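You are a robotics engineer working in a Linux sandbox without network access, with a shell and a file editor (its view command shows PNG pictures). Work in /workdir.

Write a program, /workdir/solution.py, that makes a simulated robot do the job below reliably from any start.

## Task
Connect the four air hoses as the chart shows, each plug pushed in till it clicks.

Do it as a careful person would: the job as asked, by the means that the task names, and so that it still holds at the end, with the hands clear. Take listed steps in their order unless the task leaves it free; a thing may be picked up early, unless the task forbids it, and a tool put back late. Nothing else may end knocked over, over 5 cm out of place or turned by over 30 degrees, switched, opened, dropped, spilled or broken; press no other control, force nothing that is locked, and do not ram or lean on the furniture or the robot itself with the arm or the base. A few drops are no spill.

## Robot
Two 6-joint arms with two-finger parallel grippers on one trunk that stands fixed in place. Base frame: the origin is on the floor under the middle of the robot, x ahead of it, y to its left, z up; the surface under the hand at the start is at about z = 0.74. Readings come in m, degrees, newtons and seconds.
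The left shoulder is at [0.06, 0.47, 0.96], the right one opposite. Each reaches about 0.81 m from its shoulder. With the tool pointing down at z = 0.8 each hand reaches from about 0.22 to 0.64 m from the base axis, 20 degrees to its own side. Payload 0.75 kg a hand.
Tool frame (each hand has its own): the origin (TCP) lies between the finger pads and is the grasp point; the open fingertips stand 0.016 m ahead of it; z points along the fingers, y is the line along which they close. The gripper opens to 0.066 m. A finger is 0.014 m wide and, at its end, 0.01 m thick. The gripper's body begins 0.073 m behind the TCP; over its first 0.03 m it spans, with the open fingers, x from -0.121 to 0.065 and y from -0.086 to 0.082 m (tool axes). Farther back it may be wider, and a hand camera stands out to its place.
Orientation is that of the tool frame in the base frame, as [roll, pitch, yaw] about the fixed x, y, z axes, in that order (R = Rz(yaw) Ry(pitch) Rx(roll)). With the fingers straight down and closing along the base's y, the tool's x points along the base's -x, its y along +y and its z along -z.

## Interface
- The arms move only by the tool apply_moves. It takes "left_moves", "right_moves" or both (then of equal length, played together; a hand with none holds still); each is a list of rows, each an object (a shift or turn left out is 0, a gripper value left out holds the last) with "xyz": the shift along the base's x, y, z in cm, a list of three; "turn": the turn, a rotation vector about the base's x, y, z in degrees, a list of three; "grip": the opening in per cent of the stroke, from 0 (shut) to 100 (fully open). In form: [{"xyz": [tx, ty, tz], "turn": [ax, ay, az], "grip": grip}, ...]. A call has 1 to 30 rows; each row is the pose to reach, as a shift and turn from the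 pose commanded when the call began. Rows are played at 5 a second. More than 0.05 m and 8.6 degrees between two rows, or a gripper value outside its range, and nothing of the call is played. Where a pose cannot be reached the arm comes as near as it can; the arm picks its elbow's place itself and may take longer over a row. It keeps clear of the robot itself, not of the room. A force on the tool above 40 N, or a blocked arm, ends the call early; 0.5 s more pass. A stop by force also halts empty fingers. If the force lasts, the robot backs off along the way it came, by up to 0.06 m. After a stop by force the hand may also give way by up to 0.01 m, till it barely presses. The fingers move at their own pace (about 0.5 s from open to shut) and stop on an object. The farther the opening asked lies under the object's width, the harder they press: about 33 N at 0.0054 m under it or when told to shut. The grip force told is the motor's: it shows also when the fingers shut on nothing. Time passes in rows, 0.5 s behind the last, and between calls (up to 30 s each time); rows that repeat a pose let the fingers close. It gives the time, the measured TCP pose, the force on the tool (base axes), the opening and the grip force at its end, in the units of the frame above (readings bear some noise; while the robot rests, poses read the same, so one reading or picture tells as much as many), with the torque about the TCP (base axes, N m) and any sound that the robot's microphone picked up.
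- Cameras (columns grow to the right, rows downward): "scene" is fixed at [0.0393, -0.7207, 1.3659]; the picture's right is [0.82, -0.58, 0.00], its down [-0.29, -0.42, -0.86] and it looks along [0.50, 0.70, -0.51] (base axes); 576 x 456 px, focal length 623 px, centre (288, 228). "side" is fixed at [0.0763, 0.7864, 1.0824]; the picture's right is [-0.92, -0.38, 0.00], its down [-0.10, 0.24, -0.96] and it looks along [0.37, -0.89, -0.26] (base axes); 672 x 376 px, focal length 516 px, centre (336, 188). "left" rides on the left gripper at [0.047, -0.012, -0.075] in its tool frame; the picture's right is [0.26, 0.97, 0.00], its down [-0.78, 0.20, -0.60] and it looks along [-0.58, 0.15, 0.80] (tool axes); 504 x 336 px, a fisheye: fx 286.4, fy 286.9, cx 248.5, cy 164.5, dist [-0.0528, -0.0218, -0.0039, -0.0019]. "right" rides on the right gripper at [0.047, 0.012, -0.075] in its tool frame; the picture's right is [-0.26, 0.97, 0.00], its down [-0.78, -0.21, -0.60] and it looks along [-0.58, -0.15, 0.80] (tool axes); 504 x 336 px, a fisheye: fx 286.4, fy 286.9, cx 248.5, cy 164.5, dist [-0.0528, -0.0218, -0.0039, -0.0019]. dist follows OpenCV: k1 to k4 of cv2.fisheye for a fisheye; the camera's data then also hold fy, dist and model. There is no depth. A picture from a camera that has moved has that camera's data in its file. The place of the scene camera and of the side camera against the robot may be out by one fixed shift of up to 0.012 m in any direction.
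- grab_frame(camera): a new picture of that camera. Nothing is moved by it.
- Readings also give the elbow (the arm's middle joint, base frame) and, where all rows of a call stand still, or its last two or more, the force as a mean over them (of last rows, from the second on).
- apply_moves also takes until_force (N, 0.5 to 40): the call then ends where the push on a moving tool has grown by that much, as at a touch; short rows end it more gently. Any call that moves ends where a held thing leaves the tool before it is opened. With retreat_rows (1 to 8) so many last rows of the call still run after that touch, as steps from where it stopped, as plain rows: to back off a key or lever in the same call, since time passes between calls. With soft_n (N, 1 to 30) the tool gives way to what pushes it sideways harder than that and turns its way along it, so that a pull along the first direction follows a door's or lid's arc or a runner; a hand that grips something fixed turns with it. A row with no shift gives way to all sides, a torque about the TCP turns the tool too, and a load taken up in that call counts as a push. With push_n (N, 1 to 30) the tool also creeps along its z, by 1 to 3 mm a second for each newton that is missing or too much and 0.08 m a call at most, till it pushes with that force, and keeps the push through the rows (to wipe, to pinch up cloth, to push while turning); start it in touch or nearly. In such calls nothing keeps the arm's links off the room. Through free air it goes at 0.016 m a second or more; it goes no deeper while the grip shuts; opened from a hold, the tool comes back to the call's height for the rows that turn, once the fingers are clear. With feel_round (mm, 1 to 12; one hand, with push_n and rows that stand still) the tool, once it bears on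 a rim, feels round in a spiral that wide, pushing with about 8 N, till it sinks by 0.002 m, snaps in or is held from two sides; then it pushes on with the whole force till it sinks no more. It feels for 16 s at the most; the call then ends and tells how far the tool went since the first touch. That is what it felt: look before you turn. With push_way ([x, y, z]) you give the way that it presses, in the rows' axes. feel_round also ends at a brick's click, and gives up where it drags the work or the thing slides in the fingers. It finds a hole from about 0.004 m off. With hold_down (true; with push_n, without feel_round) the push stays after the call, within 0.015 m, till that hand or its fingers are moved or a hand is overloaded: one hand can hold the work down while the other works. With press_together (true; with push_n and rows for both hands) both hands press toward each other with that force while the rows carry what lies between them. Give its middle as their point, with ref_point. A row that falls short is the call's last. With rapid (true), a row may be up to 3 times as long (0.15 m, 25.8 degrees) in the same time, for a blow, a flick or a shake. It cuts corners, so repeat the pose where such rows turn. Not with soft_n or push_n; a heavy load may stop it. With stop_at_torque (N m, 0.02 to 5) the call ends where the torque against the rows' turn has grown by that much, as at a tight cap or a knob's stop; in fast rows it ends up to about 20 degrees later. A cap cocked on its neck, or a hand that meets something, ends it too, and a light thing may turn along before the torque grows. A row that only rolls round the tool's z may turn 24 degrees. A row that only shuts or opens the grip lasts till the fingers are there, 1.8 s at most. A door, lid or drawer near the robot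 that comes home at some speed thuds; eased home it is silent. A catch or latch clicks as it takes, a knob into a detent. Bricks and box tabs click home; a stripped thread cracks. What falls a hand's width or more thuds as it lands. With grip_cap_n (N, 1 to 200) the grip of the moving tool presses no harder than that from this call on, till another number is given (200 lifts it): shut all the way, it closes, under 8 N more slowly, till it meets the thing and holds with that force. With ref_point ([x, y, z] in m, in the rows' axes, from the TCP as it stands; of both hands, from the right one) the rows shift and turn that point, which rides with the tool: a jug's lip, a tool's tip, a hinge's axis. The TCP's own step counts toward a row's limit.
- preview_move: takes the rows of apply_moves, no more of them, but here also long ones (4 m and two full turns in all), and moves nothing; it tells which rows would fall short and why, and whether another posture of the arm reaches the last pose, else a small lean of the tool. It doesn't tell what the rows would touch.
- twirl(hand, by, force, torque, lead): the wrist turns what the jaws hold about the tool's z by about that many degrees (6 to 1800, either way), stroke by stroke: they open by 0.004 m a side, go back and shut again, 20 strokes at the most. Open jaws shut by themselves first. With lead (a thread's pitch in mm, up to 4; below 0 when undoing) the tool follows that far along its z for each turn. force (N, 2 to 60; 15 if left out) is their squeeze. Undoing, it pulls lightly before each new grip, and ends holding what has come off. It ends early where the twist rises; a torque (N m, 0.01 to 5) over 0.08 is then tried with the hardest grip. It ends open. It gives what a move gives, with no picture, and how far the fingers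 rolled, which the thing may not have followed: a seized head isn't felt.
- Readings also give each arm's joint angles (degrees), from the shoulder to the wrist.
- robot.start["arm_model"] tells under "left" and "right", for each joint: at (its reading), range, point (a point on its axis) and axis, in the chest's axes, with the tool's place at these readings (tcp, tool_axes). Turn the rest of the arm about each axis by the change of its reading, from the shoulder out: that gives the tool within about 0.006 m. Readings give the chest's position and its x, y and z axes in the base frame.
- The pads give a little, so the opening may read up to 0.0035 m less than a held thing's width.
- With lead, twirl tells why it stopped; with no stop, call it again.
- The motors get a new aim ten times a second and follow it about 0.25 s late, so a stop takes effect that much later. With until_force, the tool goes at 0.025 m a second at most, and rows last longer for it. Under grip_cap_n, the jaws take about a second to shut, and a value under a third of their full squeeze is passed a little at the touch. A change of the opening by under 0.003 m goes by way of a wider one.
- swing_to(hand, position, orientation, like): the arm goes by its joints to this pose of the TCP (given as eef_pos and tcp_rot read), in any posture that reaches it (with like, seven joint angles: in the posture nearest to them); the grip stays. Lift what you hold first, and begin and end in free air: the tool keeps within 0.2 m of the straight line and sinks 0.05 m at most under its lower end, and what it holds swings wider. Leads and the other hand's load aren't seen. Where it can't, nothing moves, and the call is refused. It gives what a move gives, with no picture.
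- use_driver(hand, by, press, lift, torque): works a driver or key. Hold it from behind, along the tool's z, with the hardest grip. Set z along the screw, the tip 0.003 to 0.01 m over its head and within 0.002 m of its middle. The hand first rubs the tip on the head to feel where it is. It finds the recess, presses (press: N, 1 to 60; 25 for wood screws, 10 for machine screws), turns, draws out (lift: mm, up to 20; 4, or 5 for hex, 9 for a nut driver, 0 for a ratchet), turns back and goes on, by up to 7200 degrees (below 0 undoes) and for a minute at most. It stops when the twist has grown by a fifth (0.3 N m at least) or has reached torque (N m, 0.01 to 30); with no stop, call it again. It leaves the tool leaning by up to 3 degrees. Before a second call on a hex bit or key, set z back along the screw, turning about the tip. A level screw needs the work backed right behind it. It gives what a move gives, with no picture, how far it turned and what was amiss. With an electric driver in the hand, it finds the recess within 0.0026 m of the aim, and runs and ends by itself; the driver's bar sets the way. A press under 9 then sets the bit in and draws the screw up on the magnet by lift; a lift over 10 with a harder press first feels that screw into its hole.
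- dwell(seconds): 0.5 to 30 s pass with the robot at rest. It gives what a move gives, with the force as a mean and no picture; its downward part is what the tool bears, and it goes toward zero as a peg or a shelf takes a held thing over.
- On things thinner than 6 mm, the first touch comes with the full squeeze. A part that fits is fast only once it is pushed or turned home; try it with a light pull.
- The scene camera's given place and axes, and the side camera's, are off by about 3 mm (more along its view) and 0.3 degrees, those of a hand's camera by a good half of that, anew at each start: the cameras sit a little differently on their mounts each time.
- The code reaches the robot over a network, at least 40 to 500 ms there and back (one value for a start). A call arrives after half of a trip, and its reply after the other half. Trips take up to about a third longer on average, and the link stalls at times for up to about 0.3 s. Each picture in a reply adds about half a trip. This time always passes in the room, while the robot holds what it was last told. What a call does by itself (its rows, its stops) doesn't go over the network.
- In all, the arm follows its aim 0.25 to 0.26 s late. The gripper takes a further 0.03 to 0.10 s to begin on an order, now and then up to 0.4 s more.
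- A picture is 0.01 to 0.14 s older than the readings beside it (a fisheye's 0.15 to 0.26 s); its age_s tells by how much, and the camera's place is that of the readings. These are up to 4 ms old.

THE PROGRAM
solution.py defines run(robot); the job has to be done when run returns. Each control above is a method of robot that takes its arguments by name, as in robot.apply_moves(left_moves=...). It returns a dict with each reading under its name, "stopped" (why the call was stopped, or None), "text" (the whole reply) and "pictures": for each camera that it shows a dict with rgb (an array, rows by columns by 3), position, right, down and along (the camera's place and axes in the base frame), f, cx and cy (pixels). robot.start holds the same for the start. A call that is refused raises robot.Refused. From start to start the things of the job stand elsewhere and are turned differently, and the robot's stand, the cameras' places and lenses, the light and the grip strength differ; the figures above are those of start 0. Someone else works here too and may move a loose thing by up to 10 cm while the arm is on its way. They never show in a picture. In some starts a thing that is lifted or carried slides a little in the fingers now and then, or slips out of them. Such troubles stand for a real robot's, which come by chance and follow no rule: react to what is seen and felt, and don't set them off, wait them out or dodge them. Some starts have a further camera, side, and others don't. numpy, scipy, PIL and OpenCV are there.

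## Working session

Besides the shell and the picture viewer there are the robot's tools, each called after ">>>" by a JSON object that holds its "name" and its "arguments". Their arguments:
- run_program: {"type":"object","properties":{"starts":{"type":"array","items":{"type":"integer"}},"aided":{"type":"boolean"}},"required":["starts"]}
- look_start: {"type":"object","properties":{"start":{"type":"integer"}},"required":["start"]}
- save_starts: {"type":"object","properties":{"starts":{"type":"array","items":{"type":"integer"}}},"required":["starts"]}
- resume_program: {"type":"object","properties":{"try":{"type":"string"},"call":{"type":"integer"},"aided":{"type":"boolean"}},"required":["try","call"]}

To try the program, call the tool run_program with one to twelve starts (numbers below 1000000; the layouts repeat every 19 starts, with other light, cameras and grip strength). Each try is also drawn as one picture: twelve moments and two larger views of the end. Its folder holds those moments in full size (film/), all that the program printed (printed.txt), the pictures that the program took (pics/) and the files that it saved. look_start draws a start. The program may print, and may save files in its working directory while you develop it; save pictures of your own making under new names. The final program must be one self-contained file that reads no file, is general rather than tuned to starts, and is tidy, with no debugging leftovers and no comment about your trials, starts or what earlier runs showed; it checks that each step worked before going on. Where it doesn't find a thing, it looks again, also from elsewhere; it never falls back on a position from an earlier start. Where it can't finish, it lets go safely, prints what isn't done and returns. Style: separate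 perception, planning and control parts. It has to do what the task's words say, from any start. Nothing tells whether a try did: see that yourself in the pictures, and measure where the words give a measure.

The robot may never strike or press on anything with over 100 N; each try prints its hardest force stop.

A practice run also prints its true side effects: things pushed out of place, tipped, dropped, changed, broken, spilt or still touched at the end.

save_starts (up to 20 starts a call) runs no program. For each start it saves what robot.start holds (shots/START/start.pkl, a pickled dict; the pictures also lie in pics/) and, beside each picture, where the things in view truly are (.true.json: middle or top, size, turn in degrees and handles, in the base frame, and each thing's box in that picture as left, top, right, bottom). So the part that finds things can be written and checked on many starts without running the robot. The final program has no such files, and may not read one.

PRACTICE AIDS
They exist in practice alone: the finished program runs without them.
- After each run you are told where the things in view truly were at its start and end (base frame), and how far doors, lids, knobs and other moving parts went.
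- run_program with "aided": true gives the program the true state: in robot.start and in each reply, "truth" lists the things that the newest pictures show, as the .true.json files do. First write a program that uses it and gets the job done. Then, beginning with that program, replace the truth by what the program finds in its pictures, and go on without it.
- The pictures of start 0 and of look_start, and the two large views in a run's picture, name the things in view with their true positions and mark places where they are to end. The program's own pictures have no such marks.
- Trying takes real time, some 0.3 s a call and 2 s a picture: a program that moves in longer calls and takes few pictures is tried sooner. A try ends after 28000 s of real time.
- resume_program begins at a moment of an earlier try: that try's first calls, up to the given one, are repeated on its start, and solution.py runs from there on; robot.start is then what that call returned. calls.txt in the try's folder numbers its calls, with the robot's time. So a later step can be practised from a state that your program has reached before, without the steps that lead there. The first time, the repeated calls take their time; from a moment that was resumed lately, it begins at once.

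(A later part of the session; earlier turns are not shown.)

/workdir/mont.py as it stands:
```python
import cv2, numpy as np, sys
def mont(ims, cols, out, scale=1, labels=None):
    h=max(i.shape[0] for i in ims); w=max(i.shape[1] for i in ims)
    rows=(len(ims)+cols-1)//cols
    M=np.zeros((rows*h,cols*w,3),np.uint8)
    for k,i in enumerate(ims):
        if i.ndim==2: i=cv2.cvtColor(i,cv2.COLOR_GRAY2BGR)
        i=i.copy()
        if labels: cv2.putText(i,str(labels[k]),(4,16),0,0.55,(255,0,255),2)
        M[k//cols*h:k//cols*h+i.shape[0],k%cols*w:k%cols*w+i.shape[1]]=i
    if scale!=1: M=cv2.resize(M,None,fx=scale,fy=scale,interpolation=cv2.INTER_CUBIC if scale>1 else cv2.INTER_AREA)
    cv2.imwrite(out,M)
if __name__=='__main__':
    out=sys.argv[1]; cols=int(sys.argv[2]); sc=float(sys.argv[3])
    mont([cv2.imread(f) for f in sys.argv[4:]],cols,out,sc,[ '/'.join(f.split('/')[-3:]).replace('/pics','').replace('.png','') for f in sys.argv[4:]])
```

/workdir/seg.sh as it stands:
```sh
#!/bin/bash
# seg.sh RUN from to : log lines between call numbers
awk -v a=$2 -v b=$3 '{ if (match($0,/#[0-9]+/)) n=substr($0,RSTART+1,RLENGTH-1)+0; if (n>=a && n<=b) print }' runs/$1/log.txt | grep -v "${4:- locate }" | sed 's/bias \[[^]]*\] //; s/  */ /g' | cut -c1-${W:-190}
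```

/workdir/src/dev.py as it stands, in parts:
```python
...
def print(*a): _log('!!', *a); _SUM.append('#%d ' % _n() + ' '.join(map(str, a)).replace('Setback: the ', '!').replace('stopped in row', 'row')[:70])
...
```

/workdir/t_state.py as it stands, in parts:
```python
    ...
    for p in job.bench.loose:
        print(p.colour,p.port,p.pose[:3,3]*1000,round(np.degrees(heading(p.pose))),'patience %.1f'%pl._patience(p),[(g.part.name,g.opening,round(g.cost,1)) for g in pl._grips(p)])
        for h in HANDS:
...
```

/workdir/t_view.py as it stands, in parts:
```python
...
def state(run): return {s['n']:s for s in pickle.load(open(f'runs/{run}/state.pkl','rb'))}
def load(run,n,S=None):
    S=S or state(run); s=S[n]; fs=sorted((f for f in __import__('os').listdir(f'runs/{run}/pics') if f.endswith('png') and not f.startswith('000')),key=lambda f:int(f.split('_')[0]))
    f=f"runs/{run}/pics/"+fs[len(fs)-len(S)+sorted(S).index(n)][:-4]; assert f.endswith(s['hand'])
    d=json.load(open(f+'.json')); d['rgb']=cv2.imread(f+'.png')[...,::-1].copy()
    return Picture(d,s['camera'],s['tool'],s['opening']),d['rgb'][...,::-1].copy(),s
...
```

>>> {"name": "run_program", "arguments": {"starts": [40,50,55,56,39,41,49,54,57,58,59,60]}}

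```text
start 40: the program ran to its end; ended at 603 s after 282 calls; force stops 0; side effects: none; picture: runs/018_start40/film.png
truly, at the start (base frame, m): blue air hose middle [0.379, 0.098, 0.743]; blue hose plug middle [0.376, -0.009, 0.748], turned -19.0 degrees; blue hose plug middle [0.428, -0.029, 0.748], turned -16.0 degrees; yellow air hose middle [0.328, -0.338, 0.743]; yellow hose plug middle [0.282, -0.213, 0.748], turned 11.0 degrees; yellow hose plug middle [0.338, -0.205, 0.748], turned 11.0 degrees; red air hose middle [0.373, 0.259, 0.743]; red hose plug middle [0.399, 0.129, 0.748], turned 22.0 degrees; red hose plug middle [0.451, 0.151, 0.748], turned 26.0 degrees; green air hose middle [0.36, -0.178, 0.743]; green hose plug middle [0.275, -0.07, 0.748], turned 11.0 degrees; green hose plug middle [0.33, -0.063, 0.748], turned 9.0 degrees
truly, at the end (base frame, m): blue air hose middle [0.396, 0.072, 0.76]; blue hose plug middle [0.494, -0.072, 0.78], turned 91.0 degrees; blue hose plug middle [0.494, 0.235, 0.78], turned 79.0 degrees; yellow air hose middle [0.378, -0.1, 0.759]; yellow hose plug middle [0.494, 0.016, 0.78], turned 20.0 degrees; yellow hose plug middle [0.493, -0.222, 0.78], turned 115.0 degrees; red air hose middle [0.378, 0.005, 0.758]; red hose plug middle [0.494, -0.116, 0.78], turned -177.0 degrees; red hose plug middle [0.494, 0.122, 0.78], turned 93.0 degrees; green air hose middle [0.398, -0.192, 0.763]; green hose plug middle [0.494, -0.028, 0.78], turned 6.0 degrees; green hose plug middle [0.494, -0.335, 0.78], turned 109.0 degrees
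chart#38 r1L ok b0L ok g7R ok g3R ok r5L lay r5R ok b4L ok y2R-hose #210 !yellow plug can't be grasped as it lies. y2R-ends lay y2L ok y6R ok inspect t=603

start 50: the program ran to its end; ended at 543 s after 280 calls; force stops 0; side effects: none; picture: runs/018_start50/film.png
truly, at the start (base frame, m): blue air hose middle [0.449, 0.144, 0.743]; blue hose plug middle [0.364, 0.042, 0.748], turned -24.0 degrees; blue hose plug middle [0.414, 0.016, 0.748], turned -24.0 degrees; yellow air hose middle [0.427, -0.309, 0.744]; yellow hose plug middle [0.338, -0.211, 0.748], turned 17.0 degrees; yellow hose plug middle [0.386, -0.18, 0.748], turned -54.0 degrees; red air hose middle [0.493, 0.322, 0.743]; red hose plug middle [0.465, 0.192, 0.748], turned 3.0 degrees; red hose plug middle [0.521, 0.192, 0.748], turned 3.0 degrees; green air hose middle [0.426, -0.304, 0.745]; green hose plug middle [0.456, -0.172, 0.748], turned -7.0 degrees; green hose plug middle [0.504, -0.198, 0.748], turned -31.0 degrees; hose chart middle [0.749, 0.073, 0.898], turned -104.0 degrees
truly, at the end (base frame, m): blue air hose middle [0.442, 0.131, 0.76]; blue hose plug middle [0.544, -0.022, 0.78], turned 93.0 degrees; blue hose plug middle [0.544, 0.285, 0.78], turned 60.0 degrees; yellow air hose middle [0.435, -0.074, 0.759]; yellow hose plug middle [0.543, 0.066, 0.78], turned 87.0 degrees; yellow hose plug middle [0.544, -0.172, 0.78], turned 52.0 degrees; red air hose middle [0.429, 0.055, 0.757]; red hose plug middle [0.544, -0.066, 0.78], turned -174.0 degrees; red hose plug middle [0.544, 0.172, 0.78], turned -81.0 degrees; green air hose middle [0.444, -0.122, 0.761]; green hose plug middle [0.544, 0.022, 0.78], turned 87.0 degrees; green hose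 plug middle [0.544, -0.285, 0.78], turned 91.0 degrees
chart#37 g7R ok r1L-ends lay r1L ok b0L ok g3R ok y6R-ends lay y6R ok r5L lay r5R ok b4L ok y2R ok inspect t=543

start 55: the program ran to its end; ended at 613 s after 329 calls; force stops 0; side effects: none; picture: runs/018_start55/film.png
truly, at the start (base frame, m): blue air hose middle [0.279, 0.234, 0.741]; blue hose plug middle [0.317, 0.107, 0.748], turned 28.0 degrees; blue hose plug middle [0.366, 0.134, 0.748], turned 43.0 degrees; yellow air hose middle [0.299, -0.322, 0.743]; yellow hose plug middle [0.329, -0.192, 0.748], turned -32.0 degrees; yellow hose plug middle [0.38, -0.216, 0.748], turned -23.0 degrees; red air hose middle [0.509, 0.308, 0.743]; red hose plug middle [0.465, 0.182, 0.748], turned -4.0 degrees; red hose plug middle [0.52, 0.175, 0.748], turned -4.0 degrees; green air hose middle [0.318, -0.171, 0.743]; green hose plug middle [0.35, -0.042, 0.748], turned -23.0 degrees; green hose plug middle [0.4, -0.067, 0.748], turned -23.0 degrees
truly, at the end (base frame, m): blue air hose middle [0.442, 0.122, 0.762]; blue hose plug middle [0.544, -0.022, 0.78], turned 89.0 degrees; blue hose plug middle [0.544, 0.285, 0.78], turned -158.0 degrees; yellow air hose middle [0.429, -0.055, 0.758]; yellow hose plug middle [0.544, 0.066, 0.78], turned 43.0 degrees; yellow hose plug middle [0.544, -0.172, 0.78], turned 33.0 degrees; red air hose middle [0.434, 0.074, 0.759]; red hose plug middle [0.544, -0.066, 0.78], turned 115.0 degrees; red hose plug middle [0.543, 0.172, 0.78], turned 178.0 degrees; green air hose middle [0.442, -0.132, 0.76]; green hose plug middle [0.544, 0.022, 0.78], turned 86.0 degrees; green hose plug middle [0.544, -0.285, 0.78], turned -67.0 degrees
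chart#37 r1L-ends lay g7R ok g3R ok y6R ok b0L miss ok b4L ok y2L-ends lay y2L ok r1L-hose lay r1L miss ok r5L #275 !fingers closed to 0.0 mm, not on the red barrel's ends alone. r5R-ends lay r5R ok inspect t=613

start 56: the program ran to its end; ended at 615 s after 283 calls; force stops 0; side effects: none; picture: runs/018_start56/film.png
truly, at the start (base frame, m): blue air hose middle [0.355, 0.051, 0.743]; blue hose plug middle [0.279, -0.057, 0.748], turned -20.0 degrees; blue hose plug middle [0.33, -0.08, 0.748], turned -19.0 degrees; yellow air hose middle [0.31, -0.392, 0.744]; yellow hose plug middle [0.29, -0.26, 0.748], turned -1.0 degrees; yellow hose plug middle [0.346, -0.263, 0.748], turned -18.0 degrees; red air hose middle [0.433, 0.245, 0.743]; red hose plug middle [0.429, 0.115, 0.748], turned 15.0 degrees; red hose plug middle [0.477, 0.119, 0.748], turned 10.0 degrees; green air hose middle [0.354, -0.264, 0.743]; green hose plug middle [0.39, -0.136, 0.748], turned -24.0 degrees; green hose plug middle [0.439, -0.162, 0.748], turned -24.0 degrees; hose chart middle [0.683, -0.16, 0.898], turned -89.0 degrees
truly, at the end (base frame, m): blue air hose middle [0.392, 0.03, 0.76]; blue hose plug middle [0.494, -0.122, 0.78], turned 176.0 degrees; blue hose plug middle [0.494, 0.185, 0.78], turned 18.0 degrees; yellow air hose middle [0.379, -0.153, 0.757]; yellow hose plug middle [0.494, -0.034, 0.78], turned 170.0 degrees; yellow hose plug middle [0.494, -0.272, 0.78], turned 49.0 degrees; red air hose middle [0.406, -0.045, 0.762]; red hose plug middle [0.494, -0.166, 0.78], turned -91.0 degrees; red hose plug middle [0.494, 0.072, 0.78], turned -166.0 degrees; green air hose middle [0.392, -0.231, 0.762]; green hose plug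 middle [0.493, -0.078, 0.78], turned 168.0 degrees; green hose plug middle [0.493, -0.385, 0.78], turned 148.0 degrees; hose chart middle [0.683, -0.16, 0.898], turned -89.0 degrees
chart#40 r1L-ends lay r1L miss ok g7R ok y6R ok y2R ok r5L lay r5R ok b0L ok b4R ok g3R ok inspect t=615

start 39: the program ran to its end; ended at 595 s after 318 calls; force stops 0; side effects: none; picture: runs/018_start39/film.png
truly, at the start (base frame, m): blue air hose middle [0.261, 0.292, 0.743]; blue hose plug middle [0.286, 0.161, 0.748], turned 26.0 degrees; blue hose plug middle [0.338, 0.183, 0.748], turned 26.0 degrees; yellow air hose middle [0.375, -0.081, 0.743]; yellow hose plug middle [0.366, 0.05, 0.748], turned -1.0 degrees; yellow hose plug middle [0.422, 0.046, 0.748], turned -1.0 degrees; red air hose middle [0.426, 0.365, 0.743]; red hose plug middle [0.4, 0.234, 0.748], turned 4.0 degrees; red hose plug middle [0.456, 0.235, 0.748], turned 4.0 degrees; green air hose middle [0.44, -0.215, 0.743]; green hose plug middle [0.417, -0.084, 0.748], turned 0.0 degrees; green hose plug middle [0.473, -0.086, 0.748], turned 0.0 degrees; hose chart middle [0.697, 0.089, 0.898], turned -97.0 degrees
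truly, at the end (base frame, m): blue air hose middle [0.391, 0.23, 0.759]; blue hose plug middle [0.493, 0.078, 0.78], turned 69.0 degrees; blue hose plug middle [0.493, 0.385, 0.78], turned 145.0 degrees; yellow air hose middle [0.384, 0.031, 0.759]; yellow hose plug middle [0.494, 0.166, 0.78], turned -61.0 degrees; yellow hose plug middle [0.494, -0.072, 0.78], turned -176.0 degrees; red air hose middle [0.381, 0.148, 0.762]; red hose plug middle [0.494, 0.034, 0.779], turned -175.0 degrees; red hose plug middle [0.494, 0.272, 0.78], turned 82.0 degrees; green air hose middle [0.393, -0.022, 0.761]; green hose plug middle [0.494, 0.122, 0.78], turned -61.0 degrees; green hose plug middle [0.494, -0.185, 0.78], turned 85.0 degrees
chart#39 g7R ok r1L-ends lay r1L ok b0L ok g3R lay g3L ok y6R ok b4L ok r5L SNARED #230 !red plug can't be put in as it is held. lay y2L lay y2L ok r5L ok inspect press1 ok t=595

start 41: the program ran to its end; ended at 492 s after 263 calls; force stops 0; side effects: none; picture: runs/018_start41/film.png
truly, at the start (base frame, m): blue air hose middle [0.282, 0.129, 0.743]; blue hose plug middle [0.281, -0.004, 0.748], turned 13.0 degrees; blue hose plug middle [0.336, 0.007, 0.748], turned 14.0 degrees; yellow air hose middle [0.302, -0.241, 0.743]; yellow hose plug middle [0.259, -0.115, 0.748], turned 10.0 degrees; yellow hose plug middle [0.315, -0.108, 0.748], turned 10.0 degrees; red air hose middle [0.312, 0.247, 0.744]; red hose plug middle [0.303, 0.116, 0.748], turned -3.0 degrees; red hose plug middle [0.36, 0.122, 0.748], turned 12.0 degrees; green air hose middle [0.421, -0.211, 0.743]; green hose plug middle [0.411, -0.079, 0.748], turned -5.0 degrees; green hose plug middle [0.466, -0.086, 0.748], turned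 -5.0 degrees; hose chart middle [0.709, 0.075, 0.898], turned -99.0 degrees
truly, at the end (base frame, m): blue air hose middle [0.398, 0.126, 0.764]; blue hose plug middle [0.493, -0.021, 0.78], turned -161.0 degrees; blue hose plug middle [0.494, 0.285, 0.78], turned -99.0 degrees; yellow air hose middle [0.378, -0.061, 0.779]; yellow hose plug middle [0.493, 0.066, 0.78], turned 95.0 degrees; yellow hose plug middle [0.493, -0.172, 0.78], turned 136.0 degrees; red air hose middle [0.378, 0.057, 0.758]; red hose plug middle [0.493, -0.066, 0.78], turned 90.0 degrees; red hose plug middle [0.494, 0.172, 0.78], turned -119.0 degrees; green air hose middle [0.392, -0.132, 0.759]; green hose plug middle [0.494, 0.022, 0.78], turned -70.0 degrees; green hose plug middle [0.494, -0.285, 0.78], turned 84.0 degrees
chart#37 g7R ok r1L ok b0L ok b4L ok g3R ok y6R ok y2R-ends ok r5L #226 !fingers closed to 4.4 mm, not on the red barrel's ends alone. r5L ok inspect t=492

start 49: the program ran to its end; ended at 561 s after 324 calls; force stops 1, the hardest at 40 N; side effects: none; picture: runs/018_start49/film.png
truly, at the start (base frame, m): blue air hose middle [0.356, 0.244, 0.743]; blue hose plug middle [0.324, 0.114, 0.748], turned 1.0 degrees; blue hose plug middle [0.38, 0.113, 0.748], turned 1.0 degrees; yellow air hose middle [0.352, -0.215, 0.743]; yellow hose plug middle [0.304, -0.091, 0.748], turned 12.0 degrees; yellow hose plug middle [0.359, -0.082, 0.748], turned 12.0 degrees; red air hose middle [0.481, 0.3, 0.743]; red hose plug middle [0.43, 0.177, 0.748], turned -7.0 degrees; red hose plug middle [0.485, 0.167, 0.748], turned -7.0 degrees; green air hose middle [0.507, -0.191, 0.743]; green hose plug middle [0.436, -0.084, 0.748],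 turned 31.0 degrees; green hose plug middle [0.485, -0.057, 0.748], turned 31.0 degrees
truly, at the end (base frame, m): blue air hose middle [0.441, 0.122, 0.763]; blue hose plug middle [0.544, -0.022, 0.78], turned 89.0 degrees; blue hose plug middle [0.543, 0.285, 0.78], turned -158.0 degrees; yellow air hose middle [0.427, -0.054, 0.759]; yellow hose plug middle [0.544, 0.066, 0.78], turned 72.0 degrees; yellow hose plug middle [0.543, -0.172, 0.78], turned 0.0 degrees; red air hose middle [0.434, 0.077, 0.761]; red hose plug middle [0.544, -0.066, 0.78], turned -91.0 degrees; red hose plug middle [0.544, 0.172, 0.78], turned -9.0 degrees; green air hose middle [0.443, -0.13, 0.759]; green hose plug middle [0.544, 0.022, 0.78], turned 93.0 degrees; green hose plug middle [0.544, -0.285, 0.78], turned 110.0 degrees
chart#35 r1L #48 !red plug can't be put in as it is held. lay g7R-ends lay g7R ok b0L-ends lay b0L miss ok b4L ok r1L ok g3R ok y6R ok y2R lay y2L ok r5R lay r5R ok inspect t=561

start 54: the program ran to its end; ended at 687 s after 332 calls; force stops 0; side effects: none; picture: runs/018_start54/film.png
truly, at the start (base frame, m): blue air hose middle [0.426, 0.119, 0.743]; blue hose plug middle [0.348, 0.011, 0.748], turned -20.0 degrees; blue hose plug middle [0.399, -0.011, 0.748], turned -20.0 degrees; yellow air hose middle [0.356, -0.241, 0.743]; yellow hose plug middle [0.279, -0.133, 0.748], turned 27.0 degrees; yellow hose plug middle [0.33, -0.11, 0.748], turned 27.0 degrees; red air hose middle [0.463, 0.226, 0.744]; red hose plug middle [0.419, 0.1, 0.748], turned -20.0 degrees; red hose plug middle [0.475, 0.094, 0.748], turned -17.0 degrees; green air hose middle [0.455, -0.339, 0.743]; green hose plug middle [0.408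, -0.219, 0.748], turned 18.0 degrees; green hose plug middle [0.462, -0.204, 0.748], turned 18.0 degrees
truly, at the end (base frame, m): blue air hose middle [0.422, 0.07, 0.763]; blue hose plug middle [0.494, -0.072, 0.78], turned -91.0 degrees; blue hose plug middle [0.494, 0.235, 0.78], turned 101.0 degrees; yellow air hose middle [0.378, -0.103, 0.758]; yellow hose plug middle [0.494, 0.016, 0.78], turned 14.0 degrees; yellow hose plug middle [0.494, -0.222, 0.78], turned 24.0 degrees; red air hose middle [0.437, 0.04, 0.761]; red hose plug middle [0.494, -0.116, 0.78], turned -90.0 degrees; red hose plug middle [0.494, 0.122, 0.78], turned -97.0 degrees; green air hose middle [0.393, -0.178, 0.763]; green hose plug middle [0.494, -0.028, 0.78], turned 176.0 degrees; green hose plug middle [0.494, -0.335, 0.78], turned -2.0 degrees
chart#37 g7R-ends lay g7R #69 !green plug can't be put in as it is held. back b0L ok r1L-ends lay r1L ok b4L ok r5R ok g7R ok y6R miss ok y2R #262 !yellow plug can't be put in as it is held. back g3R ok y2R ok inspect press0 ok t=686

start 57: the program ran to its end; ended at 591 s after 312 calls; force stops 0; side effects: none; picture: runs/018_start57/film.png
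truly, at the start (base frame, m): blue air hose middle [0.273, 0.272, 0.743]; blue hose plug middle [0.27, 0.139, 0.748], turned 14.0 degrees; blue hose plug middle [0.325, 0.149, 0.748], turned 14.0 degrees; yellow air hose middle [0.351, -0.194, 0.743]; yellow hose plug middle [0.321, -0.065, 0.748], turned 4.0 degrees; yellow hose plug middle [0.377, -0.064, 0.748], turned 4.0 degrees; red air hose middle [0.458, 0.248, 0.743]; red hose plug middle [0.393, 0.138, 0.748], turned -26.0 degrees; red hose plug middle [0.442, 0.112, 0.748], turned -25.0 degrees; green air hose middle [0.467, -0.31, 0.743]; green hose plug middle [0.418, -0.189, 0.748], turned 16.0 degrees; green hose plug middle [0.472, -0.176, 0.748], turned 17.0 degrees; hose chart middle [0.754, -0.093, 0.898], turned -76.0 degrees
truly, at the end (base frame, m): blue air hose middle [0.394, 0.121, 0.759]; blue hose plug middle [0.494, -0.022, 0.78], turned -89.0 degrees; blue hose plug middle [0.494, 0.285, 0.78], turned 176.0 degrees; yellow air hose middle [0.378, -0.054, 0.758]; yellow hose plug middle [0.494, 0.066, 0.78], turned 89.0 degrees; yellow hose plug middle [0.494, -0.172, 0.78], turned 122.0 degrees; red air hose middle [0.385, 0.068, 0.757]; red hose plug middle [0.494, -0.066, 0.78], turned 90.0 degrees; red hose plug middle [0.494, 0.172, 0.78], turned 83.0 degrees; green air hose middle [0.428, -0.134, 0.768]; green hose plug middle [0.493, 0.022, 0.779], turned 79.0 degrees; green hose plug middle [0.493, -0.285, 0.78], turned 126.0 degrees
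chart#34 g7R-ends lay g7R ok r1L lay r1L ok y6R ok b0L ok b4L ok g3R ok r5L-ends lay r5L ok y2R ok inspect t=591

start 58: the program ran to its end; ended at 615 s after 330 calls; force stops 0; side effects: none; picture: runs/018_start58/film.png
truly, at the start (base frame, m): blue air hose middle [0.261, 0.292, 0.743]; blue hose plug middle [0.287, 0.161, 0.748], turned 26.0 degrees; blue hose plug middle [0.338, 0.183, 0.748], turned 26.0 degrees; yellow air hose middle [0.374, -0.081, 0.743]; yellow hose plug middle [0.366, 0.05, 0.748], turned -1.0 degrees; yellow hose plug middle [0.422, 0.046, 0.748], turned -1.0 degrees; red air hose middle [0.426, 0.365, 0.743]; red hose plug middle [0.4, 0.234, 0.748], turned 4.0 degrees; red hose plug middle [0.456, 0.235, 0.748], turned 4.0 degrees; green air hose middle [0.44, -0.215, 0.743]; green hose plug middle [0.417, -0.084, 0.748], turned 0.0 degrees; green hose plug middle [0.473, -0.086, 0.748], turned 0.0 degrees; hose chart middle [0.697, 0.089, 0.898], turned -97.0 degrees
truly, at the end (base frame, m): blue air hose middle [0.392, 0.221, 0.762]; blue hose plug middle [0.494, 0.078, 0.78], turned 126.0 degrees; blue hose plug middle [0.493, 0.384, 0.78], turned -92.0 degrees; yellow air hose middle [0.379, 0.052, 0.766]; yellow hose plug middle [0.493, 0.166, 0.78], turned -90.0 degrees; yellow hose plug middle [0.494, -0.072, 0.78], turned -94.0 degrees; red air hose middle [0.382, 0.17, 0.76]; red hose plug middle [0.494, 0.034, 0.779], turned -174.0 degrees; red hose plug middle [0.494, 0.272, 0.78], turned 117.0 degrees; green air hose middle [0.393, -0.033, 0.76]; green hose plug middle [0.494, 0.122, 0.78], turned -140.0 degrees; green hose plug middle [0.494, -0.185, 0.78], turned 102.0 degrees
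chart#47 g7R ok r1L-ends lay r1L ok b0L ok y2L ok y6L ok b4L ok r5L SNARED #213 !red plug can't be put in as it is held. lay inspect r1L-hose ok g3L-ends #259 !fingers closed to 0.0 mm, not on the green barrel's ends alone. g3L-ends lay g3L ok r5L ok inspect t=614

start 59: the program ran to its end; ended at 719 s after 400 calls; force stops 0; side effects: ah yellow hose a on the floor; picture: runs/018_start59/film.png
truly, at the start (base frame, m): blue air hose middle [0.379, 0.098, 0.743]; blue hose plug middle [0.376, -0.009, 0.748], turned -19.0 degrees; blue hose plug middle [0.428, -0.029, 0.748], turned -16.0 degrees; yellow air hose middle [0.328, -0.338, 0.743]; yellow hose plug middle [0.282, -0.213, 0.748], turned 11.0 degrees; yellow hose plug middle [0.338, -0.205, 0.748], turned 11.0 degrees; red air hose middle [0.373, 0.259, 0.743]; red hose plug middle [0.399, 0.129, 0.748], turned 22.0 degrees; red hose plug middle [0.451, 0.151, 0.748], turned 26.0 degrees; green air hose middle [0.36, -0.178, 0.743]; green hose plug middle [0.275, -0.07, 0.748], turned 11.0 degrees; green hose plug middle [0.33, -0.063, 0.748], turned 9.0 degrees
truly, at the end (base frame, m): blue air hose middle [0.396, 0.072, 0.759]; blue hose plug middle [0.494, -0.072, 0.78], turned 93.0 degrees; blue hose plug middle [0.494, 0.235, 0.78], turned -123.0 degrees; yellow air hose middle [0.171, 0.05, 0.086]; yellow hose plug middle [0.268, 0.127, 0.014], turned -23.0 degrees; yellow hose plug middle [0.213, 0.081, 0.055], turned 155.0 degrees; red air hose middle [0.377, 0.004, 0.759]; red hose plug middle [0.494, -0.116, 0.78], turned 169.0 degrees; red hose plug middle [0.493, 0.122, 0.78], turned 149.0 degrees; green air hose middle [0.397, -0.188, 0.758]; green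 hose plug middle [0.494, -0.028, 0.78], turned 129.0 degrees; green hose plug middle [0.494, -0.335, 0.78], turned -61.0 degrees
chart#36 r1L ok b0L ok g7R ok g3R ok r5L lay r5R ok y6R-ends lay b4L ok inspect #280 TUG ('yellow', 2) y2L-hose #283 !yellow plug can't be grasped as it lies. inspect #341 TUG ('yellow', 6) y6L-hose #344 !yellow plug can't be grasped as it lies. inspect #399 TUG ('yellow', 2) #399 TUG ('yellow', 6) #399 Not done: a yellow plug isn't in port 3 from the left. #399 Not done: a yellow plug isn't in port 7 from the left. t=719

start 60: the program ran to its end; ended at 568 s after 322 calls; force stops 0; side effects: none; picture: runs/018_start60/film.png
truly, at the start (base frame, m): blue air hose middle [0.282, 0.129, 0.743]; blue hose plug middle [0.281, -0.004, 0.748], turned 13.0 degrees; blue hose plug middle [0.336, 0.007, 0.748], turned 14.0 degrees; yellow air hose middle [0.302, -0.241, 0.743]; yellow hose plug middle [0.259, -0.115, 0.748], turned 10.0 degrees; yellow hose plug middle [0.315, -0.108, 0.748], turned 10.0 degrees; red air hose middle [0.312, 0.247, 0.744]; red hose plug middle [0.303, 0.116, 0.748], turned -3.0 degrees; red hose plug middle [0.36, 0.122, 0.748], turned 12.0 degrees; green air hose middle [0.421, -0.211, 0.743]; green hose plug middle [0.411, -0.079, 0.748], turned -5.0 degrees; green hose plug middle [0.466, -0.086, 0.748], turned -5.0 degrees; hose chart middle [0.709, 0.075, 0.898], turned -99.0 degrees
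truly, at the end (base frame, m): blue air hose middle [0.392, 0.131, 0.76]; blue hose plug middle [0.494, -0.022, 0.78], turned 150.0 degrees; blue hose plug middle [0.494, 0.285, 0.78], turned -162.0 degrees; yellow air hose middle [0.377, -0.052, 0.76]; yellow hose plug middle [0.494, 0.066, 0.78], turned 88.0 degrees; yellow hose plug middle [0.494, -0.172, 0.78], turned 119.0 degrees; red air hose middle [0.378, 0.054, 0.758]; red hose plug middle [0.494, -0.066, 0.78], turned -50.0 degrees; red hose plug middle [0.494, 0.172, 0.78], turned 158.0 degrees; green air hose middle [0.392, -0.131, 0.759]; green hose plug middle [0.494, 0.022, 0.78], turned 93.0 degrees; green hose plug middle [0.493, -0.285, 0.78], turned 94.0 degrees
chart#39 g7R ok r1L ok b0L ok b4L ok y6R ok y2R-ends NOCLICK ok g3R lay g3R ok r5L-ends #248 !fingers closed to 2.8 mm, not on the red barrel's ends alone. r5R-ends #260 !red plug doesn't stay where it is seen. r5R-ends lay r5R ok inspect press0 ok t=568
```

```bash
cd /workdir && grep -n "STEP\|known\|LAY\|!!\|heard: [tp]" runs/018_start59/log.txt | cut -c1-230 | head -32; python -c "
import pickle
S=pickle.load(open('runs/018_start59/state.pkl','rb'))
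print([(s['n'],s['hand'][0]) for s in S if 55<s['n']<200])
"
```

```text
59:STEP #38 ('red', 1, '(0.4529 0.1532 0.7481) yaw -64.8 pitch 0.5', 'left barrel 0.031 (22, 7, 0) cost 1.0 direct 1')
60:   known r1 0.453 0.153 0.748 -65 l2.0; r5 0.400 0.131 0.749 -69 l1.5; b0 0.432 -0.026 0.748 -112 l2.0; b4 0.379 -0.006 0.748 -112 l1.9; y2 0.286 -0.217 0.748 99 l1.2; g7 0.333 -0.067 0.748 97 l1.2; g3 0.277 -0.072 0.748 96 l1.
99:STEP #62 ('blue', 0, '(0.4335 -0.0265 0.7479) yaw -111.3 pitch -0.4', 'left barrel 0.031 (22, 14, 0) cost 2.2 direct 1')
100:   known r5 0.401 0.132 0.748 -67 l2.2; b0 0.433 -0.027 0.748 -111 l2.5; b4 0.381 -0.006 0.748 -111 l2.5; y2 0.286 -0.217 0.748 98 l2.0; g7 0.334 -0.067 0.748 97 l2.2; g3 0.278 -0.074 0.748 97 l2.5; y6 0.342 -0.210 0.748 97 l1
138:STEP #85 ('green', 7, '(0.3342 -0.0664 0.7479) yaw 97.9 pitch 0.1', 'right barrel 0.031 (22, 0, 0) cost 0.3 direct 1')
139:   known b4 0.379 -0.004 0.748 -93 l2.5; y2 0.286 -0.216 0.748 98 l2.3; g7 0.334 -0.066 0.748 98 l2.4; g3 0.278 -0.073 0.748 97 l2.5; y6 0.342 -0.209 0.748 98 l2.4; r5 0.411 0.102 0.748 -57 l1.0 stale []
179:STEP #110 ('green', 3, '(0.2868 -0.0829 0.7479) yaw 88.3 pitch 0.1', 'right barrel 0.031 (28, 0, 0) cost 0.0 direct 1')
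180:   known b4 0.379 -0.004 0.748 -92 l2.5; y2 0.282 -0.223 0.748 73 l2.3; g3 0.287 -0.083 0.748 88 l2.5; r5 0.411 0.102 0.748 -57 l2.0; y6 0.299 -0.228 0.748 66 l0.9 stale []
222:STEP #136 ('red', 5, '(0.4094 0.1022 0.7479) yaw -56.3 pitch -1.1', 'left barrel 0.031 (22, 0, 0) cost 4.3 direct 0')
223:   known b4 0.378 -0.003 0.748 -92 l2.5; y2 0.276 -0.219 0.748 75 l2.5; r5 0.409 0.102 0.748 -56 l2.5; y6 0.291 -0.224 0.748 77 l1.8 stale []
238:  LAY (0.3773 -0.0900 0.7480) yaw -50.8 pitch 0.0 doubtful False
252:STEP #155 ('red', 5, '(0.3800 -0.0891 0.7480) yaw -51.5 pitch 0.1', 'right barrel 0.031 (28, 0, 0) cost 0.0 direct 1')
253:   known b4 0.378 -0.003 0.748 -92 l2.5; y2 0.276 -0.220 0.748 75 l2.4; r5 0.380 -0.089 0.748 -51 l2.5; y6 0.292 -0.225 0.748 77 l2.4 stale []
294:STEP #180 ('yellow', 6, '(0.2817 -0.2301 0.7482) yaw 161.5 pitch 0.3', "right barrel's ends 0.037 (16, 0, -90) cost 6.6 direct 0")
295:   known b4 0.379 -0.003 0.748 -93 l2.5; y2 0.276 -0.220 0.748 75 l2.4; y6 0.282 -0.230 0.748 161 l0.0 stale []
311:  LAY (0.3024 0.0600 0.7480) yaw 83.7 pitch 0.0 doubtful False
316:      #193 heard: thud, thud
330:STEP #201 ('blue', 4, '(0.3793 -0.0029 0.7478) yaw -93.1 pitch -0.1', 'left barrel 0.031 (35, 0, 0) cost 1.2 direct 1')
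331:   known b4 0.379 -0.003 0.748 -93 l2.4 stale []
378:STEP #230 None
379:   known  stale []
455:STEP #280 None
456:   known  stale []
457:!! TUG ('yellow', 2)
458:STEP #280 ('yellow', 2, '(0.1563 0.0554 0.7480) yaw -137.6 pitch 0.0', 'left hose 0.020 (28, 0, -20) cost 14.7 direct 0')
459:   known  stale []
464:!! Setback: the yellow plug can't be grasped as it lies.
477:STEP #291 None
478:   known  stale []
554:STEP #341 None
555:   known  stale []
556:!! TUG ('yellow', 6)
[(60, 'l'), (62, 'l'), (64, 'l'), (66, 'l'), (70, 'l'), (73, 'l'), (75, 'l'), (83, 'l'), (85, 'l'), (88, 'r'), (90, 'r'), (94, 'r'), (97, 'r'), (99, 'r'), (107, 'r'), (110, 'l'), (113, 'r'), (115, 'r'), (119, 'r'), (122, 'r'), (124, 'r'), (132, 'r'), (134, 'r'), (136, 'r'), (139, 'l'), (141, 'l'), (145, 'l'), (147, 'l'), (153, 'r'), (155, 'r'), (157, 'r'), (159, 'r'), (163, 'r'), (166, 'r'), (168, 'r'), (176, 'r'), (178, 'r'), (180, 'r'), (182, 'r'), (184, 'r'), (186, 'r'), (195, 'r'), (196, 'l'), (198, 'r')]
```

View /workdir/runs/018_start59/film.png

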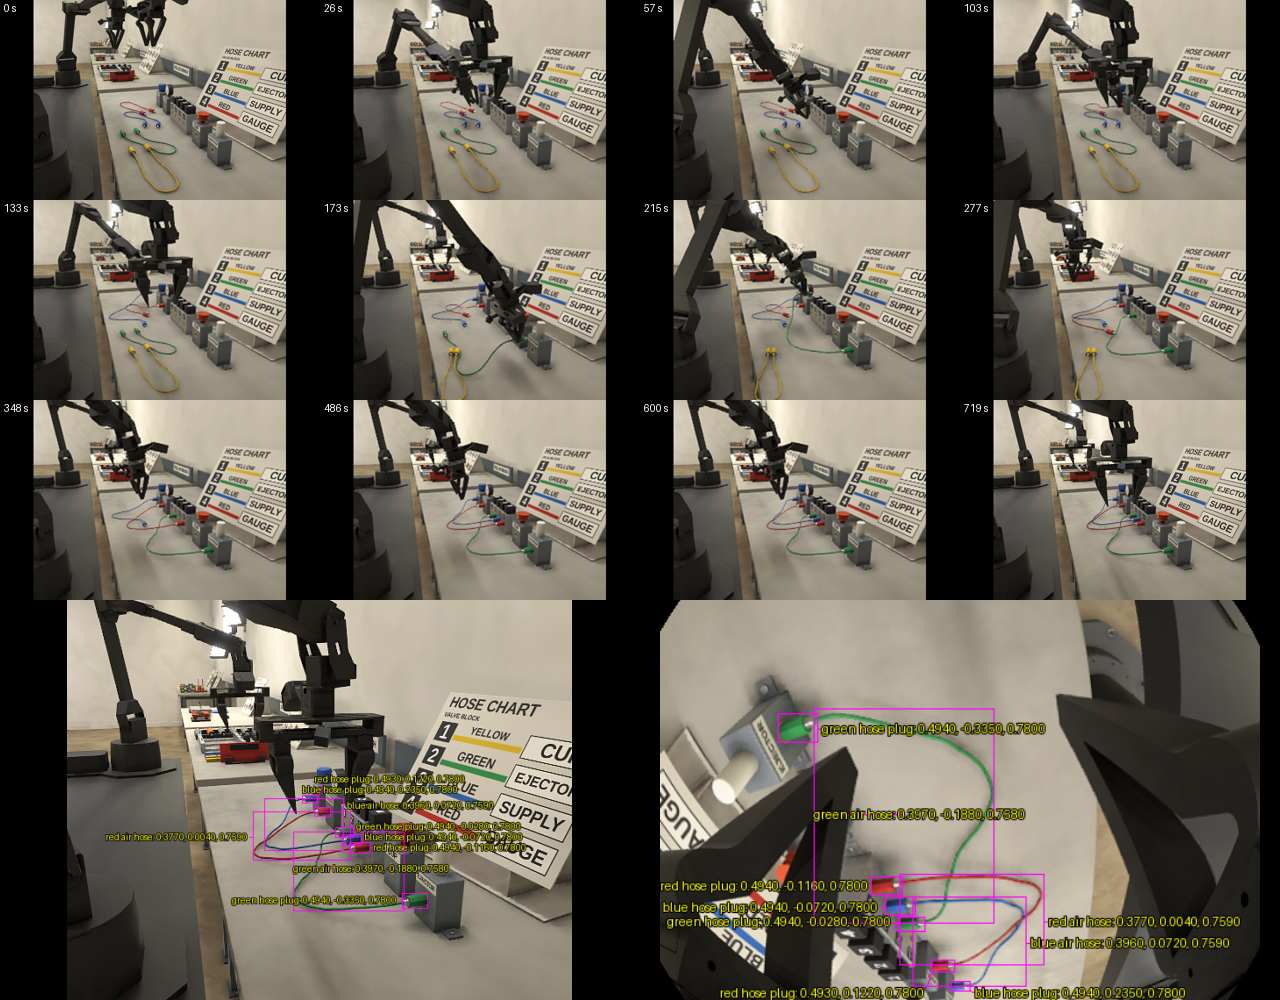

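```bash
cd /workdir && W=170 ./seg.sh 018_start59 176 196 ; python t_view.py 018_start59:85,107,178,180,184,186,195,196,198
```

```text
 #176 PORTS {5: np.float64(13.6)}
 #177 r t=311 [319.65 -58.67 939.62] miss [-0.4 1.35 -0.38] F [ 1.2 0.5 -6.2] w 0.0658
 #178 plugs y2 0.276 -0.220 0.748 75 l2.4; b4 0.379 -0.003 0.748 -93 l2.5 
 #179 r t=314 [260. -19.87 958.66] miss [-0.04 0.14 -1.34] F [ -6.7 -12.2 -2.8] w 0.0658
 #180 plugs y6 0.282 -0.230 0.748 161 l0.0; b4 0.379 -0.003 0.748 -93 l2.5 
STEP #180 ('yellow', 6, '(0.2817 -0.2301 0.7482) yaw 161.5 pitch 0.3', "right barrel's ends 0.037 (16, 0, -90) cost 6.6 direct 0")
 known b4 0.379 -0.003 0.748 -93 l2.5; y2 0.276 -0.220 0.748 75 l2.4; y6 0.282 -0.230 0.748 161 l0.0 stale []
 #181 r t=319 [ 272.42 -252.28 828.41] miss [-1.84 -0.14 -0.98] F [ 6. 5.6 -2.9] w 0.0367
 #182 plugs y6 0.292 -0.224 0.748 77 l1.0; y2 0.275 -0.219 0.748 75 l2.5; b4 0.379 -0.004 0.748 -92 l1.8 
 #183 r t=324 [ 269.12 -218.24 829.78] miss [-0.06 0.81 0.38] F [-3.3 -6.5 1.2] w 0.0367
 #184 plugs y2 0.275 -0.219 0.748 75 l2.5; y6 0.292 -0.224 0.748 77 l2.0 
 REGARD right barrel's ends 0.037 (16, 0, -90) cost 6.6 direct 0 (0.2920 -0.2243 0.7482) yaw 76.6 pitch 0.3 grip (0.2920 -0.2243 0.7482) yaw 76.6 pitch 0.3
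 #185 r t=326 [ 280.9 -221.25 786.38] miss [-0.58 0.57 0.2 ] F [0.8 2.4 4.7] w 0.0367
 #186 plugs y2 0.275 -0.219 0.748 75 l2.5; y6 0.292 -0.224 0.748 78 l1.9 
 REGARD right barrel's ends 0.037 (16, 0, -90) cost 6.6 direct 0 (0.2925 -0.2242 0.7480) yaw 77.7 pitch 0.3 grip (0.2925 -0.2242 0.7480) yaw 77.7 pitch 0.3
 #187 r t=329 [ 288.14 -222.42 767.7 ] miss [0.84 0.67 0.95] F [-4.9 -4.4 10.9] w 0.0377
 #188 grip 0 0.0267 F [-4.4 -4.2 11.3] (0.2896 -0.2220 0.7688) yaw 167.6 pitch -16.4
 #189 r t=332 [ 289.62 -222.71 792.68] miss [-0.06 -0.69 -1.16] F [-0.2 -0.7 -7.8] w 0.0267
 #189 held [ 1.03 -0.76 20.22] lean -117.9 yaw 57.3 firm False snared False w 0.0267
 LAY (0.3024 0.0600 0.7480) yaw 83.7 pitch 0.0 doubtful False
 #190 r t=339 [296.32 60.77 788.61] miss [-1.7 -0.64 -1.09] F [1.5 1.5 3.4] w 0.0267
 #190 held [ 1.03 -0.76 20.22] lean -117.9 yaw 57.3 firm False snared False w 0.0267
 #191 r t=341 [298.73 62.89 768.66] miss [0.72 1.48 0.96] F [-2.6 -9.6 4.7] w 0.0267
 #192 grip 0.0377 0.038 F [-1.2 -2.7 3. ] (0.2993 0.0637 0.7686) yaw 173.5 pitch -16.2
 #193 heard: thud, thud
 #193 r t=344 [287.26 64.68 812.07] miss [ 0.34 -0.58 0.27] F [ 3.8 10.6 -5.7] w 0.038
 #194 r t=346 [259.79 -20.82 958.11] miss [-0.26 -0.81 -1.89] F [ 7.1 14.7 -0.2] w 0.0659
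 #195 plugs b4 0.378 -0.003 0.748 -92 l2.5 
 #196 plugs b4 0.378 -0.003 0.748 -92 l1.8 
```

View /workdir/v/a.png

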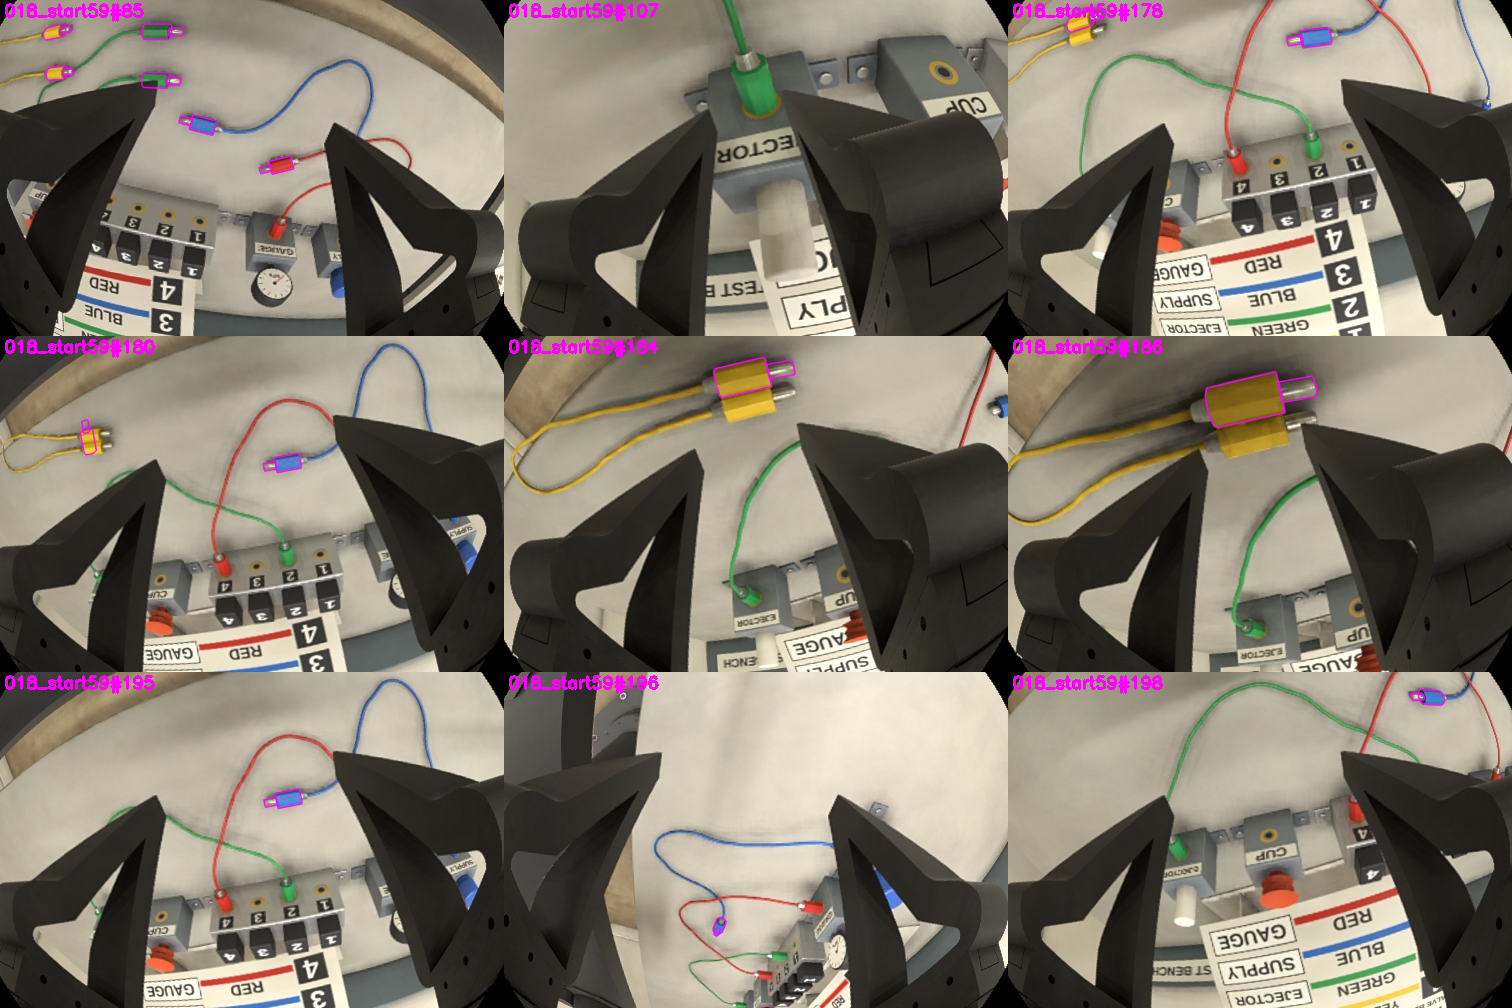

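```bash
cd /workdir && sed -i 's/round(g.cost,1)) for g in pl._grips(p)\]/float(round(g.cost,1))) for g in pl._grips(p)[:5]]/' t_state.py && python t_state.py 018_start59 85; python t_state.py 018_start59 186; python t_view.py 018_start59:30,32,36,38,88,94
```

```text
blue 4 [379.05  -3.67 747.86] -93 patience 7.2 [('barrel', 0.031, 0.0), ('barrel', 0.024, 0.6), ("barrel's ends", 0.037, 2.0), ('hose', 0.02, 6.9), ('hose', 0.02, 6.5)]
    left barrel 0.031 (35, 0, 0) 1.2 True [379.15  -1.67] False
    right barrel 0.031 (0, 0, 0) 5.4 False [379.15  -1.67] (array([377.52,   0.  ]), -49)
yellow 2 [ 286.23 -216.24  747.9 ] 98 patience 9.5 [('barrel', 0.031, 0.0), ('barrel', 0.024, 0.6), ("barrel's ends", 0.037, 2.0), ('hose', 0.02, 5.3), ('hose', 0.02, 5.1)]
    right barrel 0.031 (28, 0, 0) 0.0 True [ 286.52 -218.22] False
green 7 [334.36 -66.35 747.92] 98 patience 4.3 [('barrel', 0.031, 0.0), ('barrel', 0.024, 0.6), ("barrel's ends", 0.037, 2.0), ('hose', 0.02, 4.8), ('hose', 0.02, 5.4)]
    left barrel's ends 0.037 (28, 0, -90) 6.0 False [334.36 -66.35] (array([317.52, -30.  ]), 101)
    right barrel 0.031 (22, 0, 0) 0.3 True [334.63 -68.33] False
green 3 [278.39 -73.11 747.91] 97 patience 9.7 [('barrel', 0.031, 0.0), ('barrel', 0.024, 0.6), ("barrel's ends", 0.037, 2.0), ('hose', 0.02, 4.3), ('hose', 0.02, 4.8)]
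    left barrel 0.031 (0, 0, 0) 5.4 False [278.64 -75.1 ] (array([347.52, 150.  ]), 84)
    right barrel 0.031 (28, 0, 0) 0.0 True [278.64 -75.1 ] False
yellow 6 [ 342.44 -208.59  747.97] 98 patience 8.1 [('barrel', 0.031, 8.0), ('barrel', 0.024, 8.6), ("barrel's ends", 0.037, 2.0), ('hose', 0.02, 5.2), ('hose', 0.02, 6.3)]
    right barrel's ends 0.037 (28, 0, 90) 6.0 False [ 342.44 -208.59] (array([ 332.52, -255.  ]), 104)
red 5 [411.28 102.47 747.92] -57 patience 6.4 [('barrel', 0.031, 0.0), ('barrel', 0.024, 0.6), ("barrel's ends", 0.037, 2.0), ('hose', 0.02, 6.7)]
    left barrel 0.031 (22, 0, 0) 4.3 False [410.2  104.15] (array([407.52, -75.  ]), -38)
    right barrel's ends 0.037 (28, 0, 90) 6.0 False [411.28 102.47] (array([407.52, -75.  ]), -38)
-> ('green', 7, 'right', 'barrel')
blue 4 [378.74  -3.77 748.13] -92 patience 7.2 [('barrel', 0.031, 0.0), ('barrel', 0.024, 0.6), ("barrel's ends", 0.037, 2.0), ('hose', 0.02, 7.2), ('hose', 0.02, 6.8)]
    left barrel 0.031 (35, 0, 0) 1.2 True [378.8   -1.77] False
    right barrel 0.031 (0, 0, 0) 5.4 False [378.8   -1.77] (array([377.46,   0.  ]), -49)
yellow 2 [ 275.5  -218.95  748.04] 75 patience 9.8 [('barrel', 0.031, 3.6), ('barrel', 0.024, 6.0), ("barrel's ends", 0.037, 2.0), ('hose', 0.02, 7.4), ('hose', 0.02, 6.8)]
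    right barrel's ends 0.037 (8, 0, -90) 7.0 False [ 275.5  -218.95] (array([302.46,  60.  ]), 81)
yellow 6 [ 292.5  -224.19  748.  ] 78 patience 5.4 [('barrel', 0.031, 0.0), ('barrel', 0.024, 0.6), ("barrel's ends", 0.037, 2.0), ('hose', 0.02, 6.9), ('hose', 0.02, 6.3)]
    right barrel's ends 0.037 (28, 0, 90) 6.0 False [ 292.5  -224.19] (array([ 317.46, -255.  ]), 68)
-> ('blue', 4, 'left', 'barrel')
```

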